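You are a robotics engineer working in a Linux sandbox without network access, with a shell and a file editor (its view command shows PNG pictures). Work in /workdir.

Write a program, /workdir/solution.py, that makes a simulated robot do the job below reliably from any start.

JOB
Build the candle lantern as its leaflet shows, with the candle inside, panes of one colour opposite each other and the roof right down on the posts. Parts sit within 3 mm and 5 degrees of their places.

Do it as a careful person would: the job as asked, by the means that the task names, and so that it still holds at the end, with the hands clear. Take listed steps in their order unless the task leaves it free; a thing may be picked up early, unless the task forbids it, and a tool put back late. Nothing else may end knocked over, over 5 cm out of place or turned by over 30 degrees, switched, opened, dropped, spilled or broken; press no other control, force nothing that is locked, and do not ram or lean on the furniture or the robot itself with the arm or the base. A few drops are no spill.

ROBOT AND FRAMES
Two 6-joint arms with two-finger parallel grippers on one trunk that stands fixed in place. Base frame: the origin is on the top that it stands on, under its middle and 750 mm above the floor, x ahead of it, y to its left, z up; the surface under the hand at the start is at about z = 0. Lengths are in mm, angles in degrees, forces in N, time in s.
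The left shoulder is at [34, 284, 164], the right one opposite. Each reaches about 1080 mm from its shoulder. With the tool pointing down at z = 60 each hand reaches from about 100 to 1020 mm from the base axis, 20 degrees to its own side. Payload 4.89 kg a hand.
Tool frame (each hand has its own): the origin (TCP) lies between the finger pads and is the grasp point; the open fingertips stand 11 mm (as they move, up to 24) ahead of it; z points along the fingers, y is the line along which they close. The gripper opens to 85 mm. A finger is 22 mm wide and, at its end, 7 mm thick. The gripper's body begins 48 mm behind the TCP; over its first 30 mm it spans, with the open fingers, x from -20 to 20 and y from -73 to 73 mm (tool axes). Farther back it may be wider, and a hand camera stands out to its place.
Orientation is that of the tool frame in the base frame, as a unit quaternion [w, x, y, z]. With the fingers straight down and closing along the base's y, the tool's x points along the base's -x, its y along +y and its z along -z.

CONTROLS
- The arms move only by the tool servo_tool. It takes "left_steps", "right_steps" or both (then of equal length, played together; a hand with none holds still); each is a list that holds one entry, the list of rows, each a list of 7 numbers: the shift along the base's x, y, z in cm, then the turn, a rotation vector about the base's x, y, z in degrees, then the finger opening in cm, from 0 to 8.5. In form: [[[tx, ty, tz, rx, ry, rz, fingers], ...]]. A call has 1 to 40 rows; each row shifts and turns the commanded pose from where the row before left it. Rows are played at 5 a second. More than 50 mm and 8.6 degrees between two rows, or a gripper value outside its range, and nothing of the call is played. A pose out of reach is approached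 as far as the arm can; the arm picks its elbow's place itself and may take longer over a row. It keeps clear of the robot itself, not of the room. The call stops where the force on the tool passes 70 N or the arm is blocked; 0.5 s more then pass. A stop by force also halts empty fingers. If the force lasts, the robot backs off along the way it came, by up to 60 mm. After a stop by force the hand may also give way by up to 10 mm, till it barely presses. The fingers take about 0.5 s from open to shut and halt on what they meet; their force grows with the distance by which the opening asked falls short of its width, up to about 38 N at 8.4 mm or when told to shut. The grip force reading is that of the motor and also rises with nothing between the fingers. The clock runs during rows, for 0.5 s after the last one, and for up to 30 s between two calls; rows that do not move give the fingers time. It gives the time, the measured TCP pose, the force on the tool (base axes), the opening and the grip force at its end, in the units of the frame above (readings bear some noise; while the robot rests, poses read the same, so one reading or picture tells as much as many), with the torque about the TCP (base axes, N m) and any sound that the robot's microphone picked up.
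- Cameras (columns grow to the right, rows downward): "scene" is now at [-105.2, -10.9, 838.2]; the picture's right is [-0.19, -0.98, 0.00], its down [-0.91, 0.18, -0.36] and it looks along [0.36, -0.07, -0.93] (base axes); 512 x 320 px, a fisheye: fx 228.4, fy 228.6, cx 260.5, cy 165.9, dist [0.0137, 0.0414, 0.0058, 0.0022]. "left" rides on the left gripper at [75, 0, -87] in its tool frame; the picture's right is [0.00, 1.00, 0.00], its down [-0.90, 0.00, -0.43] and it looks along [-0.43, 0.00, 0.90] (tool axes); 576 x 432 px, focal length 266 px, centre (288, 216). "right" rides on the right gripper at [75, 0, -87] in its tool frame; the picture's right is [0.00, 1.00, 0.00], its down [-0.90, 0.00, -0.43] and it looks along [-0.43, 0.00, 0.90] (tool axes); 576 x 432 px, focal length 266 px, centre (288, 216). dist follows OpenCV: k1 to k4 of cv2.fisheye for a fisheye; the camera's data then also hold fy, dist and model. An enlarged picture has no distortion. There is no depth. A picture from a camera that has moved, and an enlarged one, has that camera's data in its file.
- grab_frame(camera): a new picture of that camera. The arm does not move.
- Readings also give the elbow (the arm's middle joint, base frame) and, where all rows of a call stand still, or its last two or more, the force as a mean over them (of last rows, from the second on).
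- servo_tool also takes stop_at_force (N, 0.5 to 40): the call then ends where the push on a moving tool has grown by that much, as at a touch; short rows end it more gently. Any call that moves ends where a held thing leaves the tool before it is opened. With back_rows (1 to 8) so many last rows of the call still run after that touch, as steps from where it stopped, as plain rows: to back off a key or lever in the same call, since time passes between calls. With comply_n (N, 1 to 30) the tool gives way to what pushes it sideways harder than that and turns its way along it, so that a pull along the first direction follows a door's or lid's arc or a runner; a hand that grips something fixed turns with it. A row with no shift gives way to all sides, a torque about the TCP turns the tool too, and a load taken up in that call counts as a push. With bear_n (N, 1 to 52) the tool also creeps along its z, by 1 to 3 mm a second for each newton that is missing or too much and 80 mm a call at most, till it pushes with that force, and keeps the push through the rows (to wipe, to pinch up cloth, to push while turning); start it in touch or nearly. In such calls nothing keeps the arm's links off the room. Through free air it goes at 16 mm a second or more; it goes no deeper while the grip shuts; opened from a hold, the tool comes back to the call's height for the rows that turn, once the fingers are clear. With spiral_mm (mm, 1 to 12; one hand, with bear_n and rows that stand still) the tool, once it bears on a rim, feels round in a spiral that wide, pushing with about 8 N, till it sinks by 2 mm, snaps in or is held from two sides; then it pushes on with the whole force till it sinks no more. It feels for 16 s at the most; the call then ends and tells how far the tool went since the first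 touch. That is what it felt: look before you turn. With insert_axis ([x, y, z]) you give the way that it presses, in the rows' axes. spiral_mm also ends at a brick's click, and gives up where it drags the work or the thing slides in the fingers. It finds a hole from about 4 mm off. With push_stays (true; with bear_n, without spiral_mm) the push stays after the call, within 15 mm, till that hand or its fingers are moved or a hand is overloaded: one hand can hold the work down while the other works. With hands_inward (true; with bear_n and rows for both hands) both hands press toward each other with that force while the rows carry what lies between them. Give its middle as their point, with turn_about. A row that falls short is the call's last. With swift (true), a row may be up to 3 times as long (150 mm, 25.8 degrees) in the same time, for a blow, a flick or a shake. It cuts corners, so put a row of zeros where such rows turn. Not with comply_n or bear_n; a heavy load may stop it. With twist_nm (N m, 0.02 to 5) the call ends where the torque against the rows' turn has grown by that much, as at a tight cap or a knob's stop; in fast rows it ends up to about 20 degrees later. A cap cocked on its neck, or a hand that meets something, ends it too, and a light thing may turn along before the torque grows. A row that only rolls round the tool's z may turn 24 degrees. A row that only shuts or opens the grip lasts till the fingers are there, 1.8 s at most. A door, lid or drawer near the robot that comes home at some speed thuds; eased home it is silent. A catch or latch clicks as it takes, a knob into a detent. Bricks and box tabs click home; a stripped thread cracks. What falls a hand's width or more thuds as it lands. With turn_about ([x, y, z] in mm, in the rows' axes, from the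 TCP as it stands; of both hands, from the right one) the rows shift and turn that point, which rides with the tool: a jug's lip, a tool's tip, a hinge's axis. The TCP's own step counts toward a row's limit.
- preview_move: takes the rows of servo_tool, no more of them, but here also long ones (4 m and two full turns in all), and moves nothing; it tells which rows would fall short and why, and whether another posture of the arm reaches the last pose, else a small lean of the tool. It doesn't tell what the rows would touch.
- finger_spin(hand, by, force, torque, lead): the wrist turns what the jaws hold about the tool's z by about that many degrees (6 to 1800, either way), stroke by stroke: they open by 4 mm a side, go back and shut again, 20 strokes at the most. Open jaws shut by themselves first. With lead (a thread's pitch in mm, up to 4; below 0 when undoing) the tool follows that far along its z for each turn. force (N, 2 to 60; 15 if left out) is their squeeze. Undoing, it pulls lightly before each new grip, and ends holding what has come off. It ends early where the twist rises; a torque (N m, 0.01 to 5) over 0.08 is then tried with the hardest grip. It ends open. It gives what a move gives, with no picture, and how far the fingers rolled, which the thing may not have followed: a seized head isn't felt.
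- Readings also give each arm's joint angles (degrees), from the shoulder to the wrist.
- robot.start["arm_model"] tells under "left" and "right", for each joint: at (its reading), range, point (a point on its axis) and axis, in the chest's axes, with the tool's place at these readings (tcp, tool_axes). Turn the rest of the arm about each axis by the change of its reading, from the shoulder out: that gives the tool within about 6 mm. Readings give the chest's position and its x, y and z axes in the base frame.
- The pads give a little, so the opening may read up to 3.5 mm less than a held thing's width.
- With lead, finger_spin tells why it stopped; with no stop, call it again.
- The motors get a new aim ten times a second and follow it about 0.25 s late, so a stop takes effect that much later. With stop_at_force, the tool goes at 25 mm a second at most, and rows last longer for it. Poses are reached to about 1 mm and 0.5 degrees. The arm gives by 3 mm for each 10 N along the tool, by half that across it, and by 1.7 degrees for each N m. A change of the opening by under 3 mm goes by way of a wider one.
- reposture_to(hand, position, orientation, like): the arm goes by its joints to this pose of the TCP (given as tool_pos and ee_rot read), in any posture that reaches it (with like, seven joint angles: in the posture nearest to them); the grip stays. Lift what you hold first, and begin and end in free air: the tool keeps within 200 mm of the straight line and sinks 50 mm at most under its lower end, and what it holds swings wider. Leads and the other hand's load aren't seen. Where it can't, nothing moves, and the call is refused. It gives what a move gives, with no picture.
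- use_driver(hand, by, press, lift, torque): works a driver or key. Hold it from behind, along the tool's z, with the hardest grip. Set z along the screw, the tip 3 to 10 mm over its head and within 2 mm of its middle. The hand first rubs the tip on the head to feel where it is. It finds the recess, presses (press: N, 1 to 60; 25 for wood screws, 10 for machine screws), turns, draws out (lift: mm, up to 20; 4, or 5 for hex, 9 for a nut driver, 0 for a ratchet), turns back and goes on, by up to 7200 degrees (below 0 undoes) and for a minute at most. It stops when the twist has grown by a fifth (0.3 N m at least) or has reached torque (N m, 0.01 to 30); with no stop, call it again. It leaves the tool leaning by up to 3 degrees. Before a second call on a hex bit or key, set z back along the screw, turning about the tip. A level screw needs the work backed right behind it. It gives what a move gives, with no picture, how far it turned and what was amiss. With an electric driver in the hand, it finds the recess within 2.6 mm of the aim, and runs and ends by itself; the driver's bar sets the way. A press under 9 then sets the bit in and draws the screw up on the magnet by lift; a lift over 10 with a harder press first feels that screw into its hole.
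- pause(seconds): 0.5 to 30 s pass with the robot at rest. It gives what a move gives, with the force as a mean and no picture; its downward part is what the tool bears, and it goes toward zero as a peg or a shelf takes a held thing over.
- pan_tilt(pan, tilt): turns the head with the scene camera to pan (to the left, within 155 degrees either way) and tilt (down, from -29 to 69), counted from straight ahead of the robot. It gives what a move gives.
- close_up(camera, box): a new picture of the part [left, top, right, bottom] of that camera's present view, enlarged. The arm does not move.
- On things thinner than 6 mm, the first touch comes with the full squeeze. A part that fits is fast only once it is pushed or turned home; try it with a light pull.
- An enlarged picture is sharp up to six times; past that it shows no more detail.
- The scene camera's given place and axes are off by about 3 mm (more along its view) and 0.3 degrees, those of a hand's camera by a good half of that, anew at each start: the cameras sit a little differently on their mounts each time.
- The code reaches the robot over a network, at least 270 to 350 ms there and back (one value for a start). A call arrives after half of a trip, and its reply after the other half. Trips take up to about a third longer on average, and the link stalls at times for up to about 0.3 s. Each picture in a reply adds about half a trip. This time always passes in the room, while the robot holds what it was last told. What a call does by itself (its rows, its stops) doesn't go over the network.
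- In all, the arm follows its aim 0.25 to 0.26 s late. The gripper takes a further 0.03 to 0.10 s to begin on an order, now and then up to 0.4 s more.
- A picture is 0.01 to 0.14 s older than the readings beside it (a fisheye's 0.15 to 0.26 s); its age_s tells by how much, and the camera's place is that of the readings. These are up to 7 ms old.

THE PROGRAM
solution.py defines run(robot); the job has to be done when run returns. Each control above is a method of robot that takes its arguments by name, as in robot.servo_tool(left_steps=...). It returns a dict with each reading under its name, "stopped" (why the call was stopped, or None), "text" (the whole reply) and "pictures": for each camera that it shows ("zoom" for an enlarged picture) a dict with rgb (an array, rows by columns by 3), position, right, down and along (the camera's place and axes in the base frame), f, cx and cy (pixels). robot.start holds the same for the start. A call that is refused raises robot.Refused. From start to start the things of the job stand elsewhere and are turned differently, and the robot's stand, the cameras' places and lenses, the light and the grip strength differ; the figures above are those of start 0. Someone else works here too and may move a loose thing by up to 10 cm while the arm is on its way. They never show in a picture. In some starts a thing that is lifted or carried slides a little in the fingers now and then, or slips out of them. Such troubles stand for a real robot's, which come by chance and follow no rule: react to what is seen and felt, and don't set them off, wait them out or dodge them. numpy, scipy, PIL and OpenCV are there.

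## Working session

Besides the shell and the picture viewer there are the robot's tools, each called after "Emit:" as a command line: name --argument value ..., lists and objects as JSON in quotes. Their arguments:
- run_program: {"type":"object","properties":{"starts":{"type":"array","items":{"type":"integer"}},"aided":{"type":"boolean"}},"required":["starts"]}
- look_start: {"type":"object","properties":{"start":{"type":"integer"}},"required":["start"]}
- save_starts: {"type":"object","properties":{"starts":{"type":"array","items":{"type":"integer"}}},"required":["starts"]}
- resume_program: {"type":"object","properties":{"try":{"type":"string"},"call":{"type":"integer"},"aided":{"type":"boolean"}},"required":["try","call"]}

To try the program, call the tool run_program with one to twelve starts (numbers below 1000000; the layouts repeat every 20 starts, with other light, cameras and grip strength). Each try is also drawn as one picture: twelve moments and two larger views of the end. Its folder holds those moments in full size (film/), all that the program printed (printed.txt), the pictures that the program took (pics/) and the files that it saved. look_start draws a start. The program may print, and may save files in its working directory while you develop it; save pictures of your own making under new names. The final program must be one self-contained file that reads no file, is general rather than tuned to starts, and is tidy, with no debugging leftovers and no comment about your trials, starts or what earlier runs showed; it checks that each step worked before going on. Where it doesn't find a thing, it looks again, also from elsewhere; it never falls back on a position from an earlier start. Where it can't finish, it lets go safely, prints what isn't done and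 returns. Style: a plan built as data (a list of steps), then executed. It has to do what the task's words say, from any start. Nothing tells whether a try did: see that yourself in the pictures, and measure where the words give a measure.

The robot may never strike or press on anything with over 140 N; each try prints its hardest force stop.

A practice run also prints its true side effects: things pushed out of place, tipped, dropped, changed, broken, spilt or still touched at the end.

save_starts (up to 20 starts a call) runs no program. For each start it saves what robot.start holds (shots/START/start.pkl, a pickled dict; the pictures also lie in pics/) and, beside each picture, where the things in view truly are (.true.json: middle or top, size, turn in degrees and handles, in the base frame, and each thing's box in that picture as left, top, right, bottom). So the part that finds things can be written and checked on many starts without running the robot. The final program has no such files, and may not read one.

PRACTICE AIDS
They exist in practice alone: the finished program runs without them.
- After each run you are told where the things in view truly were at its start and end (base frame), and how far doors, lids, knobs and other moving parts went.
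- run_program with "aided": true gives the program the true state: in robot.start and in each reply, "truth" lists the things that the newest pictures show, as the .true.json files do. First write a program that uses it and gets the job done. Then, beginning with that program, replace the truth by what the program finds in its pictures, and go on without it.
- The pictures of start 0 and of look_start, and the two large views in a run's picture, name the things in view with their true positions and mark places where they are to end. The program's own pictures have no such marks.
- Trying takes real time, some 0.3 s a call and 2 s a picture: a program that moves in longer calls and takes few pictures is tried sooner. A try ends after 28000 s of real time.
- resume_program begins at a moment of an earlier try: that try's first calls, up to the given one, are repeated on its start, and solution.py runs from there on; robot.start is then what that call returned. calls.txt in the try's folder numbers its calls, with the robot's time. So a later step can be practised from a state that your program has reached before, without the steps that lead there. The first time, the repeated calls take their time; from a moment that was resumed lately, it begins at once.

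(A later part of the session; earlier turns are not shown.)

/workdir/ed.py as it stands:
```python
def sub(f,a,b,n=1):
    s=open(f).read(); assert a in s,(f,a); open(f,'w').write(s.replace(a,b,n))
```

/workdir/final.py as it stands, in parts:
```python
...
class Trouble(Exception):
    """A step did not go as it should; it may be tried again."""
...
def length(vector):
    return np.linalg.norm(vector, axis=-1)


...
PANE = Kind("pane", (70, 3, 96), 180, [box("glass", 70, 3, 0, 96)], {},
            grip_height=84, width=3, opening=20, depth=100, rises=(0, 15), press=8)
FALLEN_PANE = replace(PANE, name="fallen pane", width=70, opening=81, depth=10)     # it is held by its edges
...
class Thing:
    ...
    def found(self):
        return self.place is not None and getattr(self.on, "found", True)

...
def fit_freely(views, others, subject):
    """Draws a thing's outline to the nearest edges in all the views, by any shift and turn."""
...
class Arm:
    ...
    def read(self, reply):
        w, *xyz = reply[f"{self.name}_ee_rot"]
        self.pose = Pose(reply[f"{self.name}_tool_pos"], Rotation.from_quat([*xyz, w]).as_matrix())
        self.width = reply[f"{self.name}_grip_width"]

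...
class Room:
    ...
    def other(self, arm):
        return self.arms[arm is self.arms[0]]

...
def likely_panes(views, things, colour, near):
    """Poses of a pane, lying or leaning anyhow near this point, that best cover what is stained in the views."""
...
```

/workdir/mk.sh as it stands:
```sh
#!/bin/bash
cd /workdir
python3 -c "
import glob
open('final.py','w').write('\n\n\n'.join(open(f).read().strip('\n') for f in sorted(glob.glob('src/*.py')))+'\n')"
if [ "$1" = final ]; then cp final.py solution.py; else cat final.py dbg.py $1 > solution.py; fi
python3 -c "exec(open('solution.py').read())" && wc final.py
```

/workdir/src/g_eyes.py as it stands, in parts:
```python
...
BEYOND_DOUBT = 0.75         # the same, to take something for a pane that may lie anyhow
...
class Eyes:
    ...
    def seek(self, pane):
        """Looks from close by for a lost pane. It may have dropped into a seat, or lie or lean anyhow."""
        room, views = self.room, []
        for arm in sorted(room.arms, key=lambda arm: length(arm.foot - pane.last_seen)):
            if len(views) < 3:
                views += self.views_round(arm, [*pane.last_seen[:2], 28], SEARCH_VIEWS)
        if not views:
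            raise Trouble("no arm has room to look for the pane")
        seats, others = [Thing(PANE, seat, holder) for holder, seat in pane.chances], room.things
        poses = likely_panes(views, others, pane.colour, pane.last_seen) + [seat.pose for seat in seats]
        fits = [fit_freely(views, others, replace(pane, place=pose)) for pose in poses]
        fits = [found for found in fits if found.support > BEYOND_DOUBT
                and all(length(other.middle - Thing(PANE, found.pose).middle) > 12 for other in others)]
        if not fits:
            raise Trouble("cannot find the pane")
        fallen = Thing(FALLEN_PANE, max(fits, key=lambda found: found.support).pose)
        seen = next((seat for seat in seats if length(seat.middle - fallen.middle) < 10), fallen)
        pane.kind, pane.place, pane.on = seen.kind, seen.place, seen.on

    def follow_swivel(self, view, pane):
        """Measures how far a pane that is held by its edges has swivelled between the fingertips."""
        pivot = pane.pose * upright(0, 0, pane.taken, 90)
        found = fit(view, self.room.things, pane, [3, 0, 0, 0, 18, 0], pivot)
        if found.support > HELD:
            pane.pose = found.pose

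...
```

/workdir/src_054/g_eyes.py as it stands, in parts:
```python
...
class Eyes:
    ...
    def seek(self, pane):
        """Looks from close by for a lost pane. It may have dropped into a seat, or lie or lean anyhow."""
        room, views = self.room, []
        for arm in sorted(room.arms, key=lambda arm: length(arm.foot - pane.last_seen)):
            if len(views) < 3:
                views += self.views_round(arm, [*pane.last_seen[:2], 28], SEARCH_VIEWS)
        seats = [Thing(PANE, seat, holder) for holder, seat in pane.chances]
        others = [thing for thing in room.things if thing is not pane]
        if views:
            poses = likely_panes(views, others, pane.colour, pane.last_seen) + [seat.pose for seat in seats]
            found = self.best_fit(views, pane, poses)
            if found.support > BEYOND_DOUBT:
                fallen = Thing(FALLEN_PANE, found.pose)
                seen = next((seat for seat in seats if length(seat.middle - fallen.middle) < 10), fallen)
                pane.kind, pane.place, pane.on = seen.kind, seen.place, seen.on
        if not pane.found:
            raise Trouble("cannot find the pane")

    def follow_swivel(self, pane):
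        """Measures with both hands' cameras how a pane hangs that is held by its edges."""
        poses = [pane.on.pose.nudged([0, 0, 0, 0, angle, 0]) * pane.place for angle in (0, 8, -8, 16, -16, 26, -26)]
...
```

Emit:
run_program --starts '[304,329,339]' --aided true

```text
start 304: the program ran to its end; ended at 1249 s after 823 calls; force stops 0; side effects: none; picture: runs/061_start304/film.png
truly, at the start (base frame, mm): lantern base middle [367.0, -112.0, 14.0], turned -26.0 degrees; lantern post middle [444.0, 103.0, 69.0], turned -66.0 degrees; lantern post middle [420.0, 158.0, 69.0], turned -66.0 degrees; lantern post middle [365.0, 133.0, 69.0], turned -66.0 degrees; lantern post middle [390.0, 78.0, 69.0], turned -66.0 degrees; lantern pane middle [331.0, -300.0, 56.0], turned -96.0 degrees; lantern pane middle [379.0, -305.0, 56.0], turned -96.0 degrees; lantern pane middle [475.0, -315.0, 56.0], turned -96.0 degrees; lantern pane middle [427.0, -310.0, 56.0], turned -96.0 degrees; lantern candle middle [240.0, -192.0, 28.0], turned -146.0 degrees; lantern roof middle [231.0, 112.0, 32.0], turned -84.0 degrees; wick rod middle [419.0, 316.0, 71.0], turned 90.0 degrees; post block middle [405.0, 118.0, 14.0], turned -66.0 degrees; wick rod middle [363.0, 318.0, 71.0], turned 90.0 degrees; pane block middle [403.0, -307.0, 13.0], turned -96.0 degrees; wick rod middle [417.0, 372.0, 71.0], turned 90.0 degrees
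truly, at the end (base frame, mm): lantern base middle [367.0, -111.0, 14.0], turned -26.0 degrees; lantern post middle [386.0, -166.0, 69.0], turned -116.0 degrees; lantern post middle [312.0, -129.0, 69.0], turned -116.0 degrees; lantern post middle [348.0, -58.0, 69.0], turned -116.0 degrees; lantern post middle [420.0, -94.0, 69.0], turned -116.0 degrees; lantern pane middle [385.0, -76.0, 76.0], turned 154.0 degrees; lantern pane middle [378.0, -304.0, 56.0], turned -95.0 degrees; lantern pane middle [340.0, -143.0, 148.0], turned -26.0 degrees; lantern pane middle [424.0, -307.0, 56.0], turned -95.0 degrees; lantern candle middle [366.0, -111.0, 51.0], turned -136.0 degrees; lantern roof middle [231.0, 112.0, 32.0], turned -84.0 degrees; wick rod middle [417.0, 372.0, 71.0], turned 90.0 degrees; wick rod middle [361.0, 372.0, 71.0], turned 90.0 degrees; rod block middle [390.0, 345.0, 20.0], turned -90.0 degrees; pane block middle [402.0, -305.0, 13.0], turned -95.0 degrees; lantern leaflet middle [643.0, -101.0, 133.0], turned -88.0 degrees
amber pane 1 between the posts: DROP
amber pane 1 between the posts: cannot find the pane
amber pane 2 between the posts: DROP
amber pane 2 between the posts: cannot find the pane
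amber pane 2 between the posts: the fingers missed the pane
amber pane 2 between the posts: cannot find the pane
amber pane 2 between the posts: the fingers missed the pane
amber pane 2 between the posts: the right arm stopped short: stopped in row 6 (right hand): the held thing left the tool; the commanded pose is now the measured one
amber pane 2 between the posts: no clear way for the left arm
amber pane 2 between the posts: no clear way for the left arm
Giving up, as it failed 8 times. Not done: amber pane 2 between the posts; blue pane 1 between the posts; blue pane 2 between the posts; roof down on the posts
Clearing the left hand: no clear way for the left arm

start 329: the program ran to its end; ended at 1528 s after 1032 calls; force stops 0; side effects: none; picture: runs/061_start329/film.png
truly, at the start (base frame, mm): lantern base middle [412.0, -20.0, 14.0], turned 141.0 degrees; lantern post middle [433.0, 210.0, 69.0], turned -84.0 degrees; lantern post middle [427.0, 270.0, 69.0], turned -84.0 degrees; lantern post middle [368.0, 264.0, 69.0], turned -84.0 degrees; lantern post middle [374.0, 204.0, 69.0], turned -84.0 degrees; lantern pane middle [298.0, -194.0, 56.0], turned -109.0 degrees; lantern pane middle [343.0, -210.0, 56.0], turned -109.0 degrees; lantern pane middle [434.0, -242.0, 56.0], turned -109.0 degrees; lantern pane middle [388.0, -226.0, 56.0], turned -109.0 degrees; lantern candle middle [195.0, -4.0, 28.0], turned 58.0 degrees; lantern roof middle [210.0, 226.0, 32.0], turned -60.0 degrees; pane block middle [366.0, -218.0, 13.0], turned -109.0 degrees; lantern leaflet middle [623.0, 13.0, 133.0], turned -85.0 degrees; taper rack leaflet middle [639.0, 670.0, 133.0], turned -90.0 degrees; rod block middle [390.0, 445.0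, 20.0], turned -90.0 degrees; post block middle [400.0, 237.0, 14.0], turned -84.0 degrees
truly, at the end (base frame, mm): lantern base middle [412.0, -20.0, 14.0], turned 141.0 degrees; lantern post middle [418.0, -76.0, 69.0], turned -129.0 degrees; lantern post middle [468.0, -14.0, 69.0], turned -129.0 degrees; lantern post middle [406.0, 37.0, 69.0], turned -128.0 degrees; lantern post middle [356.0, -26.0, 69.0], turned -129.0 degrees; lantern pane middle [387.0, -51.0, 76.0], turned -39.0 degrees; lantern pane middle [381.0, 4.0, 76.0], turned -129.0 degrees; lantern pane middle [437.0, 11.0, 76.0], turned -39.0 degrees; lantern pane middle [443.0, -46.0, 76.0], turned 51.0 degrees; lantern candle middle [411.0, -19.0, 51.0], turned 85.0 degrees; lantern roof middle [412.0, -20.0, 152.0], turned -129.0 degrees; post block middle [400.0, 238.0, 14.0], turned -85.0 degrees; pane block middle [366.0, -218.0, 13.0], turned -109.0 degrees; rod block middle [390.0, 445.0, 20.0], turned -90.0 degrees; lantern leaflet middle [625.0, 13.0, 133.0], turned -85.0 degrees
amber pane 1 between the posts: DROP
amber pane 1 between the posts: cannot find the pane
amber pane 1 between the posts: the fingers missed the pane
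amber pane 1 between the posts: cannot find the pane
amber pane 1 between the posts: the fingers missed the pane
amber pane 2 between the posts: DROP
blue pane 1 between the posts: DROP
blue pane 1 between the posts: cannot find the pane
blue pane 1 between the posts: the fingers missed the pane
blue pane 1 between the posts: cannot find the pane
blue pane 1 between the posts: the fingers missed the pane
blue pane 2 between the posts: DROP
blue pane 2 between the posts: the right arm stopped short: stopped in row 4 (right hand): the held thing left the tool; the commanded pose is now the measured one
The lantern is built.

start 339: the program ran to its end; ended at 1376 s after 1005 calls; force stops 0; side effects: none; picture: runs/061_start339/film.png
truly, at the start (base frame, mm): lantern base middle [406.0, -39.0, 14.0], turned -124.0 degrees; lantern post middle [421.0, 199.0, 69.0], turned -114.0 degrees; lantern post middle [446.0, 254.0, 69.0], turned -114.0 degrees; lantern post middle [391.0, 279.0, 69.0], turned -114.0 degrees; lantern post middle [366.0, 224.0, 69.0], turned -114.0 degrees; lantern pane middle [246.0, -250.0, 56.0], turned -69.0 degrees; lantern pane middle [291.0, -233.0, 56.0], turned -69.0 degrees; lantern pane middle [381.0, -199.0, 56.0], turned -69.0 degrees; lantern pane middle [336.0, -216.0, 56.0], turned -69.0 degrees; lantern candle middle [275.0, -37.0, 28.0], turned 75.0 degrees; lantern roof middle [184.0, 164.0, 32.0], turned 76.0 degrees; lantern leaflet middle [629.0, 107.0, 133.0], turned -89.0 degrees; wick rod middle [419.0, 416.0, 71.0], turned 90.0 degrees; post block middle [406.0, 239.0, 14.0], turned -114.0 degrees; wick rod middle [363.0, 418.0, 71.0], turned 90.0 degrees; wick rod middle [417.0, 472.0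, 71.0], turned 90.0 degrees
truly, at the end (base frame, mm): lantern base middle [406.0, -39.0, 14.0], turned -124.0 degrees; lantern post middle [417.0, -94.0, 69.0], turned -124.0 degrees; lantern post middle [462.0, -28.0, 69.0], turned -123.0 degrees; lantern post middle [395.0, 17.0, 69.0], turned -124.0 degrees; lantern post middle [351.0, -50.0, 69.0], turned -124.0 degrees; lantern pane middle [429.0, -6.0, 76.0], turned 146.0 degrees; lantern pane middle [373.0, -17.0, 76.0], turned 57.0 degrees; lantern pane middle [385.0, -72.0, 76.0], turned -34.0 degrees; lantern pane middle [440.0, -61.0, 76.0], turned 56.0 degrees; lantern candle middle [406.0, -38.0, 51.0], turned 76.0 degrees; lantern roof middle [406.0, -39.0, 152.0], turned 56.0 degrees; wick rod middle [419.0, 416.0, 71.0], turned 90.0 degrees; wick rod middle [363.0, 418.0, 71.0], turned 90.0 degrees; wick rod middle [361.0, 472.0, 71.0], turned 90.0 degrees; post block middle [406.0, 239.0, 14.0], turned -114.0 degrees; lantern leaflet middle [629.0, 107.0, 133.0], turned -89.0 degrees
amber pane 1 between the posts: DROP
amber pane 1 between the posts: cannot find the pane
amber pane 1 between the posts: the fingers missed the pane
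amber pane 1 between the posts: cannot find the pane
amber pane 1 between the posts: the fingers missed the pane
amber pane 2 between the posts: DROP
amber pane 2 between the posts: cannot find the pane
amber pane 2 between the posts: the fingers missed the pane
amber pane 2 between the posts: cannot find the pane
amber pane 2 between the posts: the fingers missed the pane
blue pane 1 between the posts: DROP
blue pane 1 between the posts: cannot find the pane
blue pane 1 between the posts: the right arm stopped short: stopped in row 5 (right hand): the held thing left the tool; the commanded pose is now the measured one
blue pane 1 between the posts: cannot find the pane
blue pane 2 between the posts: DROP
blue pane 2 between the posts: cannot find the pane
The lantern is built.
```

```bash
cd /workdir; python3 - <<'E'
from ed import sub
s=open('src/g_eyes.py').read()
a=s.index('        if not views:\n            raise Trouble("no arm has room to look'); b=s.index('    def follow_swivel')
s=s[:a]+'''        seats = [Thing(PANE, seat, holder) for holder, seat in pane.chances]
        others = [thing for thing in room.things if thing is not pane]
        poses = views and likely_panes(views, others, pane.colour, pane.last_seen) + [seat.pose for seat in seats]
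        fits = [fit_freely(views, others, Thing(PANE, pose, colour=pane.colour)) for pose in poses]
        fits = [found for found in fits if found.support > BEYOND_DOUBT
                and all(length(other.middle - Thing(PANE, found.pose).middle) > 12 for other in others)]
        if fits:
            fallen = Thing(FALLEN_PANE, max(fits, key=lambda found: found.support).pose)
            seen = next((seat for seat in seats if length(seat.middle - fallen.middle) < 10), fallen)
            pane.kind, pane.place, pane.on = seen.kind, seen.place, seen.on
        if not pane.found:
            raise Trouble("cannot find the pane")

'''+s[b:]
open('src/g_eyes.py','w').write(s)
E
./mk.sh; grep -c FAKE runs/061*/notes.txt; sed -n '/STOPPED/,$p' runs/061_start304/notes.txt | grep -vE "survey|track" | cut -c1-210 | uniq | head -30; grep -B3 STOPPED runs/061_start3*/notes.txt | cut -c15-170
```

```text
 1627 10209 83327 final.py
runs/061_start304/notes.txt:3
runs/061_start329/notes.txt:5
runs/061_start339/notes.txt:7
[102 t=805] STOPPED stopped in row 6 (right hand): the held thing left the tool; the commanded pose is now the measured one
[102 t=805] PRINT amber pane 2 between the posts: the right arm stopped short: stopped in row 6 (right hand): the held thing left the tool; the commanded pose is now the measured one
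[109 t=835]  seek fallen pane None [ 337.4 -231.5   18.2] 89 err [ 0.4 -0.5  1.2] yaw -27.0 tilt 90
[110 t=840]  confirm  pane 1.0 1.1
[111 t=851]  confirm  pane 0.9 1.2
[111 t=867]  picked ('right', 69.7, array([  8., -22., -29.]), array([ 3.6, 18. , 82.6]), 66)
[112 t=881]  BEST swivel 0.8 err [-1.2 -1.7 -1.7] yaw -0.9 tilt 121
[112 t=903]  passed left 2.9
[113 t=910]  slide pane lean 0 true [-1.5  0.3  2.5] tilt 178 fit [-0. 40.] 1.0 used [-0. 40.] w 2.9
[114 t=915]  slide pane lean 0 true [ -1.2   0.3 -37.5] tilt 178 fit [ -0.  -33.7] 0.0 used [0. 0.] w 2.9
[114 t=926]  JAM pane [ 0.4  0.4 60. ] [0.6 0.1 0. ]
[115 t=934]  slide pane lean 0 true [ -2.8  -0.3 -38.7] tilt 172 fit [-2.8  0. ] 0.0 used [0. 0.] w 2.9
[115 t=947]  JAM pane [-0.5 -0.9 52.3] [ 0.1  0.8 -0.2]
[116 t=956]  slide pane lean 0 true [ -5.5  -0.4 -40.3] tilt 161 fit [ 5.2 -0. ] 0.5 used [5.2 0. ] w 3.2
[116 t=967]  JAM pane [ 1.6 -1.2 52.3] [ 0.4 -0.2  1.2]
[117 t=976]  slide pane lean 0 true [-11.7  -0.1 -41.2] tilt 157 fit [5.7 0. ] 0.5 used [ 5.7 -0. ] w 2.7
[117 t=989]  JAM pane [ 1.4 -1.1 54.3] [ 0.2 -0.6  1.5]
[118 t=997]  slide pane lean 0 true [-18.5  -0.  -41.4] tilt 154 fit [ 0.7 -0. ] 0.5 used [0. 0.] w 2.9
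[118 t=1010]  JAM pane [ 1.6 -0.3 53.6] [-0.4  0.9  3.9]
[119 t=1019]  slide pane lean 0 true [-18.3   0.1 -42.8] tilt 152 fit [0.6 0. ] 0.5 used [0. 0.] w 2.9
[119 t=1030]  JAM pane [-0.7 -0.6 53.3] [-0.4  0.5  2.4]
[120 t=1037]  slide pane lean 0 true [-18.5   0.3 -43.1] tilt 150 fit [0.7 0. ] 0.5 used [0. 0.] w 2.8
[120 t=1047]  JAM pane [ 0.1 -0.5 49.2] [-0.3  0.2  1.5]
[120 t=1050] PRINT amber pane 2 between the posts: no clear way for the left arm
[124 t=1074]  slide pane lean 0 true [-19.1   0.  -44.1] tilt 147 fit [0.  0.8] 0.5 used [0.  0.8] w 2.8
[125 t=1081]  slide pane lean 0 true [-19.   -0.2 -44.7] tilt 147 fit [-0.  -2.4] 0.4 used [0. 0.] w 2.8
[125 t=1091]  JAM pane [ 0.3 -1.5 51.1] [-0.2  1.7  2.1]
[126 t=1100]  slide pane lean 0 true [-19.2  -0.1 -45.2] tilt 144 fit [1.7 0. ] 0.5 used [1.7 0. ] w 2.8
[126 t=1112]  JAM pane [ 0.2 -0.9 52.3] [-0.3  0.8  1.9]
[127 t=1118]  slide pane lean 0 true [-21.9   0.1 -45.7] tilt 143 fit [-0.2  0. ] 0.5 used [0. 0.] w 2.8
304/notes.txt-[101 t=771]  confirm  pane 1.0 1.3
304/notes.txt-[102 t=782]  confirm  pane 1.0 0.8
304/notes.txt-[102 t=798]  picked ('right', 70.4, array([-6., -1.,  0.]), array([  1.3, -13.1,  60.5]), 90)
304/notes.txt:[102 t=805] STOPPED stopped in row 6 (right hand): the held thing left the tool; the commanded pose is now the measured one

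329/notes.txt-[157 t=1278]  seek fallen pane None [ 487.3 -139.5    3.6] 90 err [ 0.3 -0.5  1.6] yaw -1.5 tilt 90
329/notes.txt-[158 t=1285]  confirm  pane 1.0 0.1
329/notes.txt-[159 t=1294]  confirm  pane 1.0 0.8
329/notes.txt:[159 t=1306] STOPPED stopped in row 4 (right hand): the held thing left the tool; the commanded pose is now the measured one

339/notes.txt-[146 t=1064]  confirm  rack 0.9 0.2
339/notes.txt-[147 t=1068]  slideL pane lean 0 true [ 1.5 -0.3  0.1] tilt 0 fit [-0.   1.1] 0.5 used [0. 0.] w 2.8
339/notes.txt-[147 t=1068] FAKE
339/notes.txt:[147 t=1075] STOPPED stopped in row 5 (right hand): the held thing left the tool; the commanded pose is now the measured one
```

```bash
cd /workdir; ls; wc -l src/*; cat mk.sh; grep -n "follow_slide\|slide_by\|\.slide\b" src/*.py
```

```text
aided.py
aided2.py
an.py
cand.pkl
dbg.py
dev.py
ed.py
exp1.py
exp2.py
exp3.py
explore_lib.py
fallen_dev.py
final.py
fn.sh
lay.pkl
layouts.txt
lm.py
logs.py
mk.sh
mont.py
mounts.pkl
pics
runs
sheet.py
shots
solution.py
solution_050.keep
src
src_050
src_054
start0
survey_dev.py
t1.py
t10.py
t11.py
t12.py
t13.py
t14.py
t15.py
t16.py
t17.py
t18.py
t19.py
t2.py
t20.py
t21.py
t22.py
t23.py
t24.py
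t25.py
t26.py
t27.py
t28.py
t29.py
t3.py
t30.py
t31.py
t32.py
t33.py
t34.py
t35.py
t36.py
t37.py
t38.py
t39.py
t4.py
t40.py
t41.py
t42.py
t43.py
t44.py
t45.py
t46.py
t47.py
t48.py
t49.py
t5.py
t50.py
t51.py
t52.py
t53.py
t54.py
t55.py
t6.py
t60.py
t61.py
t62.py
t63.py
t64.py
t65.py
t66.py
t67.py
t68.py
t7.py
t70.py
t71.py
t72.py
t73.py
t74.py
t75.py
t76.py
t77.py
t78.py
t79.py
t8.py
t9.py
transfer_dev.py
x_all.py
x_cock.py
x_drop.py
x_edge.py
x_fall.py
x_fall2.py
x_lost.py
x_rim.py
x_rim2.py
x_roof.py
x_short.py
x_slid.py
   99 src/a_geom.py
  141 src/b_kit.py
  216 src/c_edges.py
  144 src/d_arm.py
  244 src/e_room.py
  171 src/f_chart.py
  196 src/g_eyes.py
  384 src/h_work.py
   29 src/i_plan.py
 1624 total
#!/bin/bash
cd /workdir
python3 -c "
import glob
open('final.py','w').write('\n\n\n'.join(open(f).read().strip('\n') for f in sorted(glob.glob('src/*.py')))+'\n')"
if [ "$1" = final ]; then cp final.py solution.py; else cat final.py dbg.py $1 > solution.py; fi
python3 -c "exec(open('solution.py').read())" && wc final.py
src/b_kit.py:105:    def slide_by(self, distance):
src/g_eyes.py:119:    def follow_slide(self, view, part, swing=0):
src/g_eyes.py:124:            part.slide_by(slide - part.slide)
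src/h_work.py:292:        if part.slide > LONG_SLIDE:
src/h_work.py:296:            part.slide_by(-part.slide)
src/h_work.py:307:            self.eyes.follow_slide(view, part, swing)
src/h_work.py:332:                part.slide_by(short - depth)
src/h_work.py:341:            stages = [(depth - 7, 1.5, part.kind.press), (5, 5, 12), (-10 - part.slide, 1.5, 10)]
```

```bash
cd /workdir; cat src/h_work.py
```

```text
# ---------------------------------------------------------------- taking and placing

LOOK_HEIGHT = 185           # of the tool, at the least, to look at a part
CLEAR_HEIGHT = 360          # of the tool, to be above all that stands on the table
FIRST_LIFT = 25             # after which a part is looked at in the fingers
# Where a part does not go into its seat it is tried so far aside: along and across the fingers' pads.
PROBES = [(0, 0), (1.5, 0), (-1.5, 0), (0, 1.5), (0, -1.5), (3, 0), (-3, 0)]
LONG_SLIDE = 10             # a part that has slid so far in the fingers is taken anew
DRAW = 38                   # by so much a holder may be drawn away from an arm's foot
BITE = 8                    # by so much the fingertips reach past the middle of a pane that they hold by its edges
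FEEL = 15                   # from so high above that they feel for what the pane lies on
STAND_OFF = Pose(-70 * Z)   # of a hand, before and after it takes over a pane
ATTEMPTS = 8


class Jam(Trouble):
    """A part does not go into its seat."""


def carry_height(hold):
    """Of the tool, so that the part's foot is clear of the posts and of all else on the table."""
    return CLUTTER_HEIGHT + 16 + hold.p[2]


def looking(pose):
    """The pose of the tool from which it looks at a part before going down to this one."""
    return pose.at_height(max(LOOK_HEIGHT, pose.p[2] + 70))


def holds_on(kind):
    """Poses of the tool on a part of this kind, each with its cost."""
    return [(hand_pose(Z * (kind.grip_height + rise + abs(lean) * (0.2 if kind is ROOF else 0)), 0, lean),
             abs(lean) * (1 if lean > 0 else 1.5) + rise)
            for lean, rise in itertools.product(range(-32, kind.most_lean + 1, 8), kind.rises)]


def edge_holds():
    """Poses of the tool on the long edges of a pane, each with its cost. They leave its foot free."""
    tip = fingertip(FALLEN_PANE.width)
    for height, angle, side in itertools.product((48, 60, 72, 84), range(42, 91, 8), (1, -1)):
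        hold = hand_pose(Z * height, 90, side * angle)
        past = -(side * hold([(11, 0, tip), (-11, 0, tip)])[:, 1]).min()
        yield hold.shifted(side * (past - BITE) * Y), abs(angle - 90) + 0.3 * abs(height - 60)


def meetings(pane, taker, hold):
    """Poses in free air for the hand that holds a pane's edges and the one that takes its foot; the easiest first."""
    pairs = []
    for x, yaw, tilt, face, side in itertools.product((350, 290), range(-40, 41, 20), range(35, 80, 10),
                                                      QUARTERS[::2], QUARTERS[::2]):
        pose = upright(x, 0, 280, yaw) * Pose(R=turn(-taker.side * tilt * X)) * Pose(-PANE.size[2] / 2 * Z)
        pair = pose * face * END_OVER_END * pane.place.inverse(), pose * side * hold
        if all(abs(hand_angles(one)[0]) < 135 and one.R[2, 2] < -0.15 for one in pair):
            pairs.append((100 * max(one.R[2, 2] for one in pair) + 0.2 * abs(yaw) - 0.1 * x, pair))
    return [pair for _, pair in sorted(pairs, key=lambda entry: entry[0])]


def legs_to(arm, part, holder, seats, hold, cost=0):
    """Legs down to the part in each of these seats, from each side; their notes are seat and hold."""
    legs, height = [], carry_height(hold)
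    hand, loaded = hand_balls(part.kind.opening), Room.hand_with(part.kind, hold.inverse())
    for seat, yaw in itertools.product(seats, range(0, 360, part.kind.symmetry)):
        place = seat * upright(0, 0, 0, yaw)
        pose = Thing(part.kind, place, holder).pose * hold
        _, reach, _, twist, _, _ = arm.stance(pose)
        if abs(hand_angles(pose)[0]) < 125:
            poses = [pose.at_height(height), looking(pose), pose.shifted(40 * Z), pose.shifted(-2 * Z)]
            strain = 0.05 * abs(hand_angles(pose)[0]) + 0.03 * abs(twist) + 0.05 * abs(reach - 420)
            legs.append(Leg(arm, poses, hand, cost + strain, 2, part, (place, hold),
                            (pose.shifted(FIRST_LIFT * Z), height, loaded)))
    return legs


def gripped(arm, kind):
    return max(kind.width - 3.5, 1.2) < arm.width < kind.width + 2.5


class Builder:
    """Carries out the steps of the plan."""

    def __init__(self, robot):
        self.robot, self.room = robot, Room(robot)
        self.eyes, self.base = Eyes(self.room), self.room.base
        self.built = []
        self.homes = {}             # where a holder stood before it was drawn out
        self.origin = None          # holder and seat that the part in hand came from

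    @contextmanager
    def reported(self, what):
        """Trouble ends the block and is printed."""
        try:
            yield
        except (Trouble, self.robot.Refused) as trouble:
            print(f"{what}: {trouble}")

    def carry_out(self, step):
        for attempt in range(ATTEMPTS):
            with self.reported(step.text):
                if attempt or not self.built:
                    self.take_stock()
                return self.transfer(step)
        raise Trouble(f"it failed {ATTEMPTS} times")

    def take_stock(self):
        """Takes the hands up and finds where everything is."""
        for arm in self.room.arms:
            self.back_off(arm)
        strays = [part for part in self.room.kit if part.kind in (PANE, FALLEN_PANE) and not part.on]
        for pane in strays:
            pane.kind = PANE
            if pane.found:
                pane.lose()
        needed = [part.on or part for part in self.room.kit if part.kind.width and part not in self.built + strays]
        self.eyes.survey(lambda thing: thing is self.base or thing in needed)
        for arm in self.room.arms:
            if (arm.in_doubt or not arm.calibrated) and not self.room.held(arm):
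                arm.in_doubt = False
                self.eyes.calibrate(arm)
        for pane in strays:
            self.eyes.seek(pane)

    def back_off(self, arm):
        """Takes the hand up, clear of the table's things, and notes if it has lost its part."""
        part = self.room.held(arm)
        least = carry_height(part.place.inverse()) if part else LOOK_HEIGHT
        self.room.rise(arm, CLEAR_HEIGHT, least)
        if part and not gripped(arm, part.kind):
            part.lose()
        if not self.room.held(arm):
            arm.opening = WIDE_OPEN

    def transfer(self, step):
        """Brings a part into its seat: the one in hand, else the one that is hardest to reach."""
        room = self.room
        seats = [seat for seat in step.seats if all(length(seat.p - part.place.p) > 1 for part in self.built)]
        for pane in [part for part in room.kit if part.kind is FALLEN_PANE]:
            if not pane.on:
                self.pick_up(pane)
            self.hand_over(pane, seats)
        parts = [part for part in room.kit if (part.kind, part.colour) == (step.kind, step.colour)
                 and part not in self.built]
        part = min(parts, key=lambda one: 0 if one.on in (self.base, *room.arms) else length(room.nearest_foot(one)))
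        legs = room.arrange(self.options(part, seats))
        if not legs:
            self.draw_out(part)
            raise Trouble("no arm had room for it")
        arm = legs[0].arm
        if part.on is not arm:
            self.take(arm, part, *legs[0].note)
            self.lift(arm, part)
        try:
            self.put(arm, part, self.base, legs[-1].note[0])
        except Jam:
            arm.in_doubt = True
            self.put(arm, part, *self.origin)
            raise
        self.check(arm, part)
        self.built.append(part)

    def takes(self, part):
        """For each arm and hold, the legs to the part where it stands."""
        for arm, (hold, cost) in itertools.product(self.room.arms, holds_on(part.kind)):
            if arm.calibrated:
                yield arm, hold, legs_to(arm, part, part.on, [part.place], hold, cost)

    def options(self, part, seats):
        """Legs to take the part, unless it is in hand, and to put it into one of the seats."""
        if isinstance(part.on, Arm):
            return [[leg] for leg in legs_to(part.on, part, self.base, seats, part.place.inverse())]
        return [pair for arm, hold, legs in self.takes(part)
                for pair in itertools.product(legs, legs_to(arm, part, self.base, seats, hold))]

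    def draw_out(self, part):
        """Slides the part's block or rack a little away from the arm's foot, with another part as a handle."""
        room, holder = self.room, part.on
        if holder in (None, self.base, *room.arms):
            return
        stroke = DRAW - length(holder.place.p - self.homes.setdefault(holder, holder.place.p))
        outline = holder.pose(border(*holder.kind.size[:2], 10) + rectangle(*holder.kind.size[:2], 10))
        others = [thing for thing in room.things if holder not in (thing, thing.on)]
        shifts = [turn(Z * angle) @ unit(room.nearest_foot(part)) * stroke for angle in (0, 25, -25, 50, -50)]
        shifts = [shift for shift in shifts if all(other.distance(outline + shift).min() > 4 for other in others)]
        if stroke < 6 or not shifts:
            return
        handles = [thing for thing in room.things if thing.on is holder and thing is not part]
        for leg in room.arrange([[leg] for one in handles for *_, legs in self.takes(one) for leg in legs]) or []:
            self.take(leg.arm, leg.part, *leg.note)
            start = leg.arm.pose.p
            try:
                leg.arm.move(leg.arm.aim.shifted(shifts[0]), step=3, touch=22)
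            finally:
                holder.place = holder.place.shifted((leg.arm.pose.p - start) * [1, 1, 0])
                self.release(leg.arm, leg.part, *self.origin)

    @staticmethod
    def lower(arm, goal):
        """Goes down through what should be free air, feeling for anything in the way."""
        if not arm.move(goal, step=5, touch=8):
            raise Trouble(f"the {arm.name} hand met something on its way down")
        arm.settle(goal)

    def take(self, arm, part, place, hold):
        kind, source = part.kind, (part.on, part.place)
        holder = part if kind is ROOF else part.on or part
        part.place, arm.opening = place, WIDE_OPEN
        self.room.travel(arm, looking(part.pose * hold))
        self.eyes.track(self.eyes.look(arm, holder), holder)
        arm.opening = kind.opening
        for rise in (45, 0):
            self.lower(arm, (part.pose * hold).shifted(rise * Z))
            self.eyes.confirm(self.eyes.look(arm, holder), holder)
        arm.set_fingers(0)
        if not gripped(arm, kind):
            arm.set_fingers(kind.opening)
            part.lose()
            part.chances[source] = part.chances.get(source, 1) - 0.5
            raise Trouble(f"the fingers missed the {kind.name}")
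        grip = part.pose.inverse() * arm.pose       # the fingers centre the part and square it up
        self.origin, part.chances = (part.on, part.place), {source: 1}
        part.hold_in(arm, hand_pose(grip.p * [1, 0, 1], 0, hand_angles(grip)[1]).inverse())

    def pick_up(self, pane):
        """Lifts a fallen pane by its edges. Where it lies flat, the fingertips first touch what it lies on."""
        room, kind = self.room, pane.kind
        raised = FEEL * Z * (abs(pane.pose.R[2, 1]) > 0.8)
        places = [place.shifted(raised) for place in (pane.pose, pane.pose * END_OVER_END)]
        closing = np.vstack([hand_balls(kind.opening), hand_balls(kind.width - 8)])
        legs = room.arrange([[replace(leg, carried=closing, cost=leg.cost + 150 * (1 + leg.poses[0].R[2, 2]))]
                             for arm, (hold, cost) in itertools.product(room.arms, edge_holds())
                             for leg in legs_to(arm, pane, None, places, hold, cost) if leg.poses[0].R[2, 2] < -0.6])
        if not legs:
            self.draw_out(min((thing for thing in room.things if thing.kind is PANE),
                              key=lambda neighbour: length(neighbour.middle - pane.middle)))
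            raise Trouble("no arm had room for the fallen pane")
        arm, (place, hold) = legs[0].arm, legs[0].note
        pane.place, arm.opening = place.shifted(-raised), kind.opening
        room.travel(arm, looking(place * hold))
        for rise in (45, FEEL):
            self.eyes.confirm(self.eyes.look(arm), pane)
            self.lower(arm, (pane.pose * hold).shifted(rise * Z))
        arm.move(pane.pose * hold, step=1, touch=4)
        arm.set_fingers(kind.width - 5)     # a harder squeeze could shoot it out of the fingertips
        if not gripped(arm, kind):
            arm.set_fingers(kind.opening)
            raise Trouble("the fingers missed the fallen pane")
        self.origin = None, pane.place
        pane.hold_in(arm, arm.pose.inverse() * pane.pose)
        arm.move(arm.aim.shifted(FIRST_LIFT * Z), step=5)
        self.back_off(arm)
        if not pane.on:
            raise Trouble("the fallen pane has left the fingers")

    def hand_over(self, pane, seats):
        """Passes a pane that is held by its edges to the other hand, in a hold that suits one of the seats."""
        room, giver, taker = self.room, pane.on, self.room.other(pane.on)
        room.spread(*RESTS[0], 0)
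        choice = room.choose([[leg] for hold, cost in holds_on(PANE)
                              for leg in legs_to(taker, Thing(PANE), self.base, seats, hold, cost)])
        if not choice:
            raise Trouble(f"the {taker.name} arm has no room to put the pane in")
        hold, taker.opening = choice[0][0].note[1], 2 * PANE.opening
        for given, taken in meetings(pane, taker, hold):
            if (room.gaps(taker, [taken, taken * STAND_OFF], room.carried(taker)).min() >= 0
                    and room.go_if_clear(giver, given) and room.go_if_clear(taker, taken * STAND_OFF)):
                break
        else:
            raise Trouble("the hands have no room to meet")
        grip = (given * pane.place).inverse() * taken
        self.eyes.follow_swivel(self.eyes.look(taker), pane)
        taker.settle(pane.pose * grip * STAND_OFF)
        self.lower(taker, pane.pose * grip)
        taker.set_fingers(0)
        if gripped(taker, PANE):
            giver.set_fingers(WIDE_OPEN)
            pane.kind = PANE
            pane.hold_in(taker, hold.inverse())
            holder, seat = next(iter(pane.chances))
            self.origin = holder, min(legs_to(taker, pane, holder, [seat], hold), key=lambda leg: leg.cost).note[0]
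        else:
            taker.set_fingers(2 * PANE.opening)
        taker.move(taker.aim * STAND_OFF, taken * STAND_OFF, step=15)
        room.spread(*RESTS[0], 0)
        if pane.on is giver:
            raise Trouble("the other hand missed the pane")

    def lift(self, arm, part):
        """Eases the part off its seat and looks whether it has come along; if it seems not, it feels for the seat."""
        start = arm.aim
        arm.move(start.shifted(FIRST_LIFT * Z), step=10, rest=2)
        self.inspect(arm, part)
        if part.slide > LONG_SLIDE:
            if not arm.move(start.shifted(LONG_SLIDE / 2 * Z), step=2.5, touch=6):
                self.release(arm, part, *self.origin)
                raise Trouble(f"the {part.kind.name} slid in the fingers")
            part.slide_by(-part.slide)
            arm.move(start.shifted(FIRST_LIFT * Z), step=10)

    def inspect(self, arm, part, *in_sight, sideways=False, swing=0):
        """Measures where the held part is in the fingers, and where the things in sight are."""
        if not gripped(arm, part.kind):
            raise Trouble(f"the {part.kind.name} has left the fingers")
        view = self.eyes.look(arm, part, *in_sight)
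        if sideways:
            self.eyes.follow_shift(view, part)
        else:
            self.eyes.follow_slide(view, part, swing)
        for thing in in_sight:
            self.eyes.track(view, thing)

    def put(self, arm, part, holder, seat):
        kind = part.kind
        depth = holder and holder.kind.depth or kind.depth
        in_sight = [holder] if holder and kind is not ROOF else []

        def goal():
            return Thing(kind, seat, holder).pose * part.place.inverse()

        height = carry_height(part.place.inverse())
        for probe in PROBES:
            if kind.swing or not any(probe):        # a swing shows only from high up, with the foot clear of its seat
                self.room.rise(arm, height)
                part.chances[holder, seat] = 1
                self.room.travel(arm, self.room.above(arm, goal().shifted(FIRST_LIFT * Z), height))
                self.inspect(arm, part, *in_sight, swing=kind.swing)
            self.lower(arm, goal().shifted((depth + 15) * Z))
            self.inspect(arm, part, *in_sight, sideways=any(probe) and not kind.swing)
            short = self.insert(arm, part, goal().shifted(turn(Z * hand_angles(goal())[0]) @ [*probe, 0]), depth)
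            if not holder or short < np.clip(0.55 * depth, 3.5, 25):
                return self.release(arm, part, holder, seat)
            if depth + 1 < short < depth + 15:      # it bears on the seat's rim, so it has slid
                part.slide_by(short - depth)
            arm.move(arm.aim.shifted(12 * Z), step=6)
        raise Jam(f"the {kind.name} does not go into its seat")

    @staticmethod
    def insert(arm, part, goal, depth):
        """Lowers the held part until it bears, and tells how far short of the goal that is."""
        if arm.move(goal.shifted((depth + 4) * Z), step=2, touch=6):
            arm.settle(arm.aim)
            stages = [(depth - 7, 1.5, part.kind.press), (5, 5, 12), (-10 - part.slide, 1.5, 10)]
            if all(arm.move(goal.shifted(rise * Z), step=step, touch=force)
                   for rise, step, force in stages if rise < arm.aim.p[2] - goal.p[2]):
                raise Trouble(f"the {part.kind.name} found nothing to bear on")
        return arm.pose.p[2] - goal.p[2]

    def set_down(self, arm, part):
        """Lowers the part straight down until it bears, and lets go."""
        arm.move(arm.aim.shifted(-(part.pose.p[2] + 4) * Z), step=2.5, touch=6)
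        self.release(arm, part, None, None)

    @staticmethod
    def release(arm, part, holder, seat):
        arm.set_fingers(part.kind.opening)
        part.on, part.place = holder, seat
        arm.move(arm.aim.shifted(50 * Z), step=15)
        arm.opening = WIDE_OPEN
        arm.move(arm.aim.at_height(max(LOOK_HEIGHT + 15, arm.aim.p[2] + 25)), rest=3)

    def check(self, arm, part):
        """Looks from above the lantern whether the part sits in its place."""
        self.room.go_if_clear(arm, arm.aim.shifted((self.base.pose.p - part.pose.p) * [1, 1, 0]))
        view = self.eyes.look(arm, self.base)
        if part.kind is not ROOF:
            self.eyes.track(view, self.base)
        found = fit(view, self.room.things, part, [2, 2, 8, 0, 0, 0])
        if found.support < 0.45:
            raise Trouble(f"the {part.kind.name} is not seen in its place")
        if found.pose.p[2] - part.pose.p[2] > max(4, part.kind.depth / 3):
            raise Trouble(f"the {part.kind.name} is not right down")

    def withdraw(self):
        """Puts back what is still in hand, or else sets it down, and takes the hands clear."""
        def put_back(arm, part):
            self.put(arm, part, *self.origin)

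        for arm, way in itertools.product(self.room.arms, (put_back, self.set_down)):
            with self.reported(f"Clearing the {arm.name} hand"):
                self.back_off(arm)
                if self.room.held(arm):
                    way(arm, self.room.held(arm))
        with self.reported("Parking the arms"):
            self.room.spread(*RESTS[0], 0)
```

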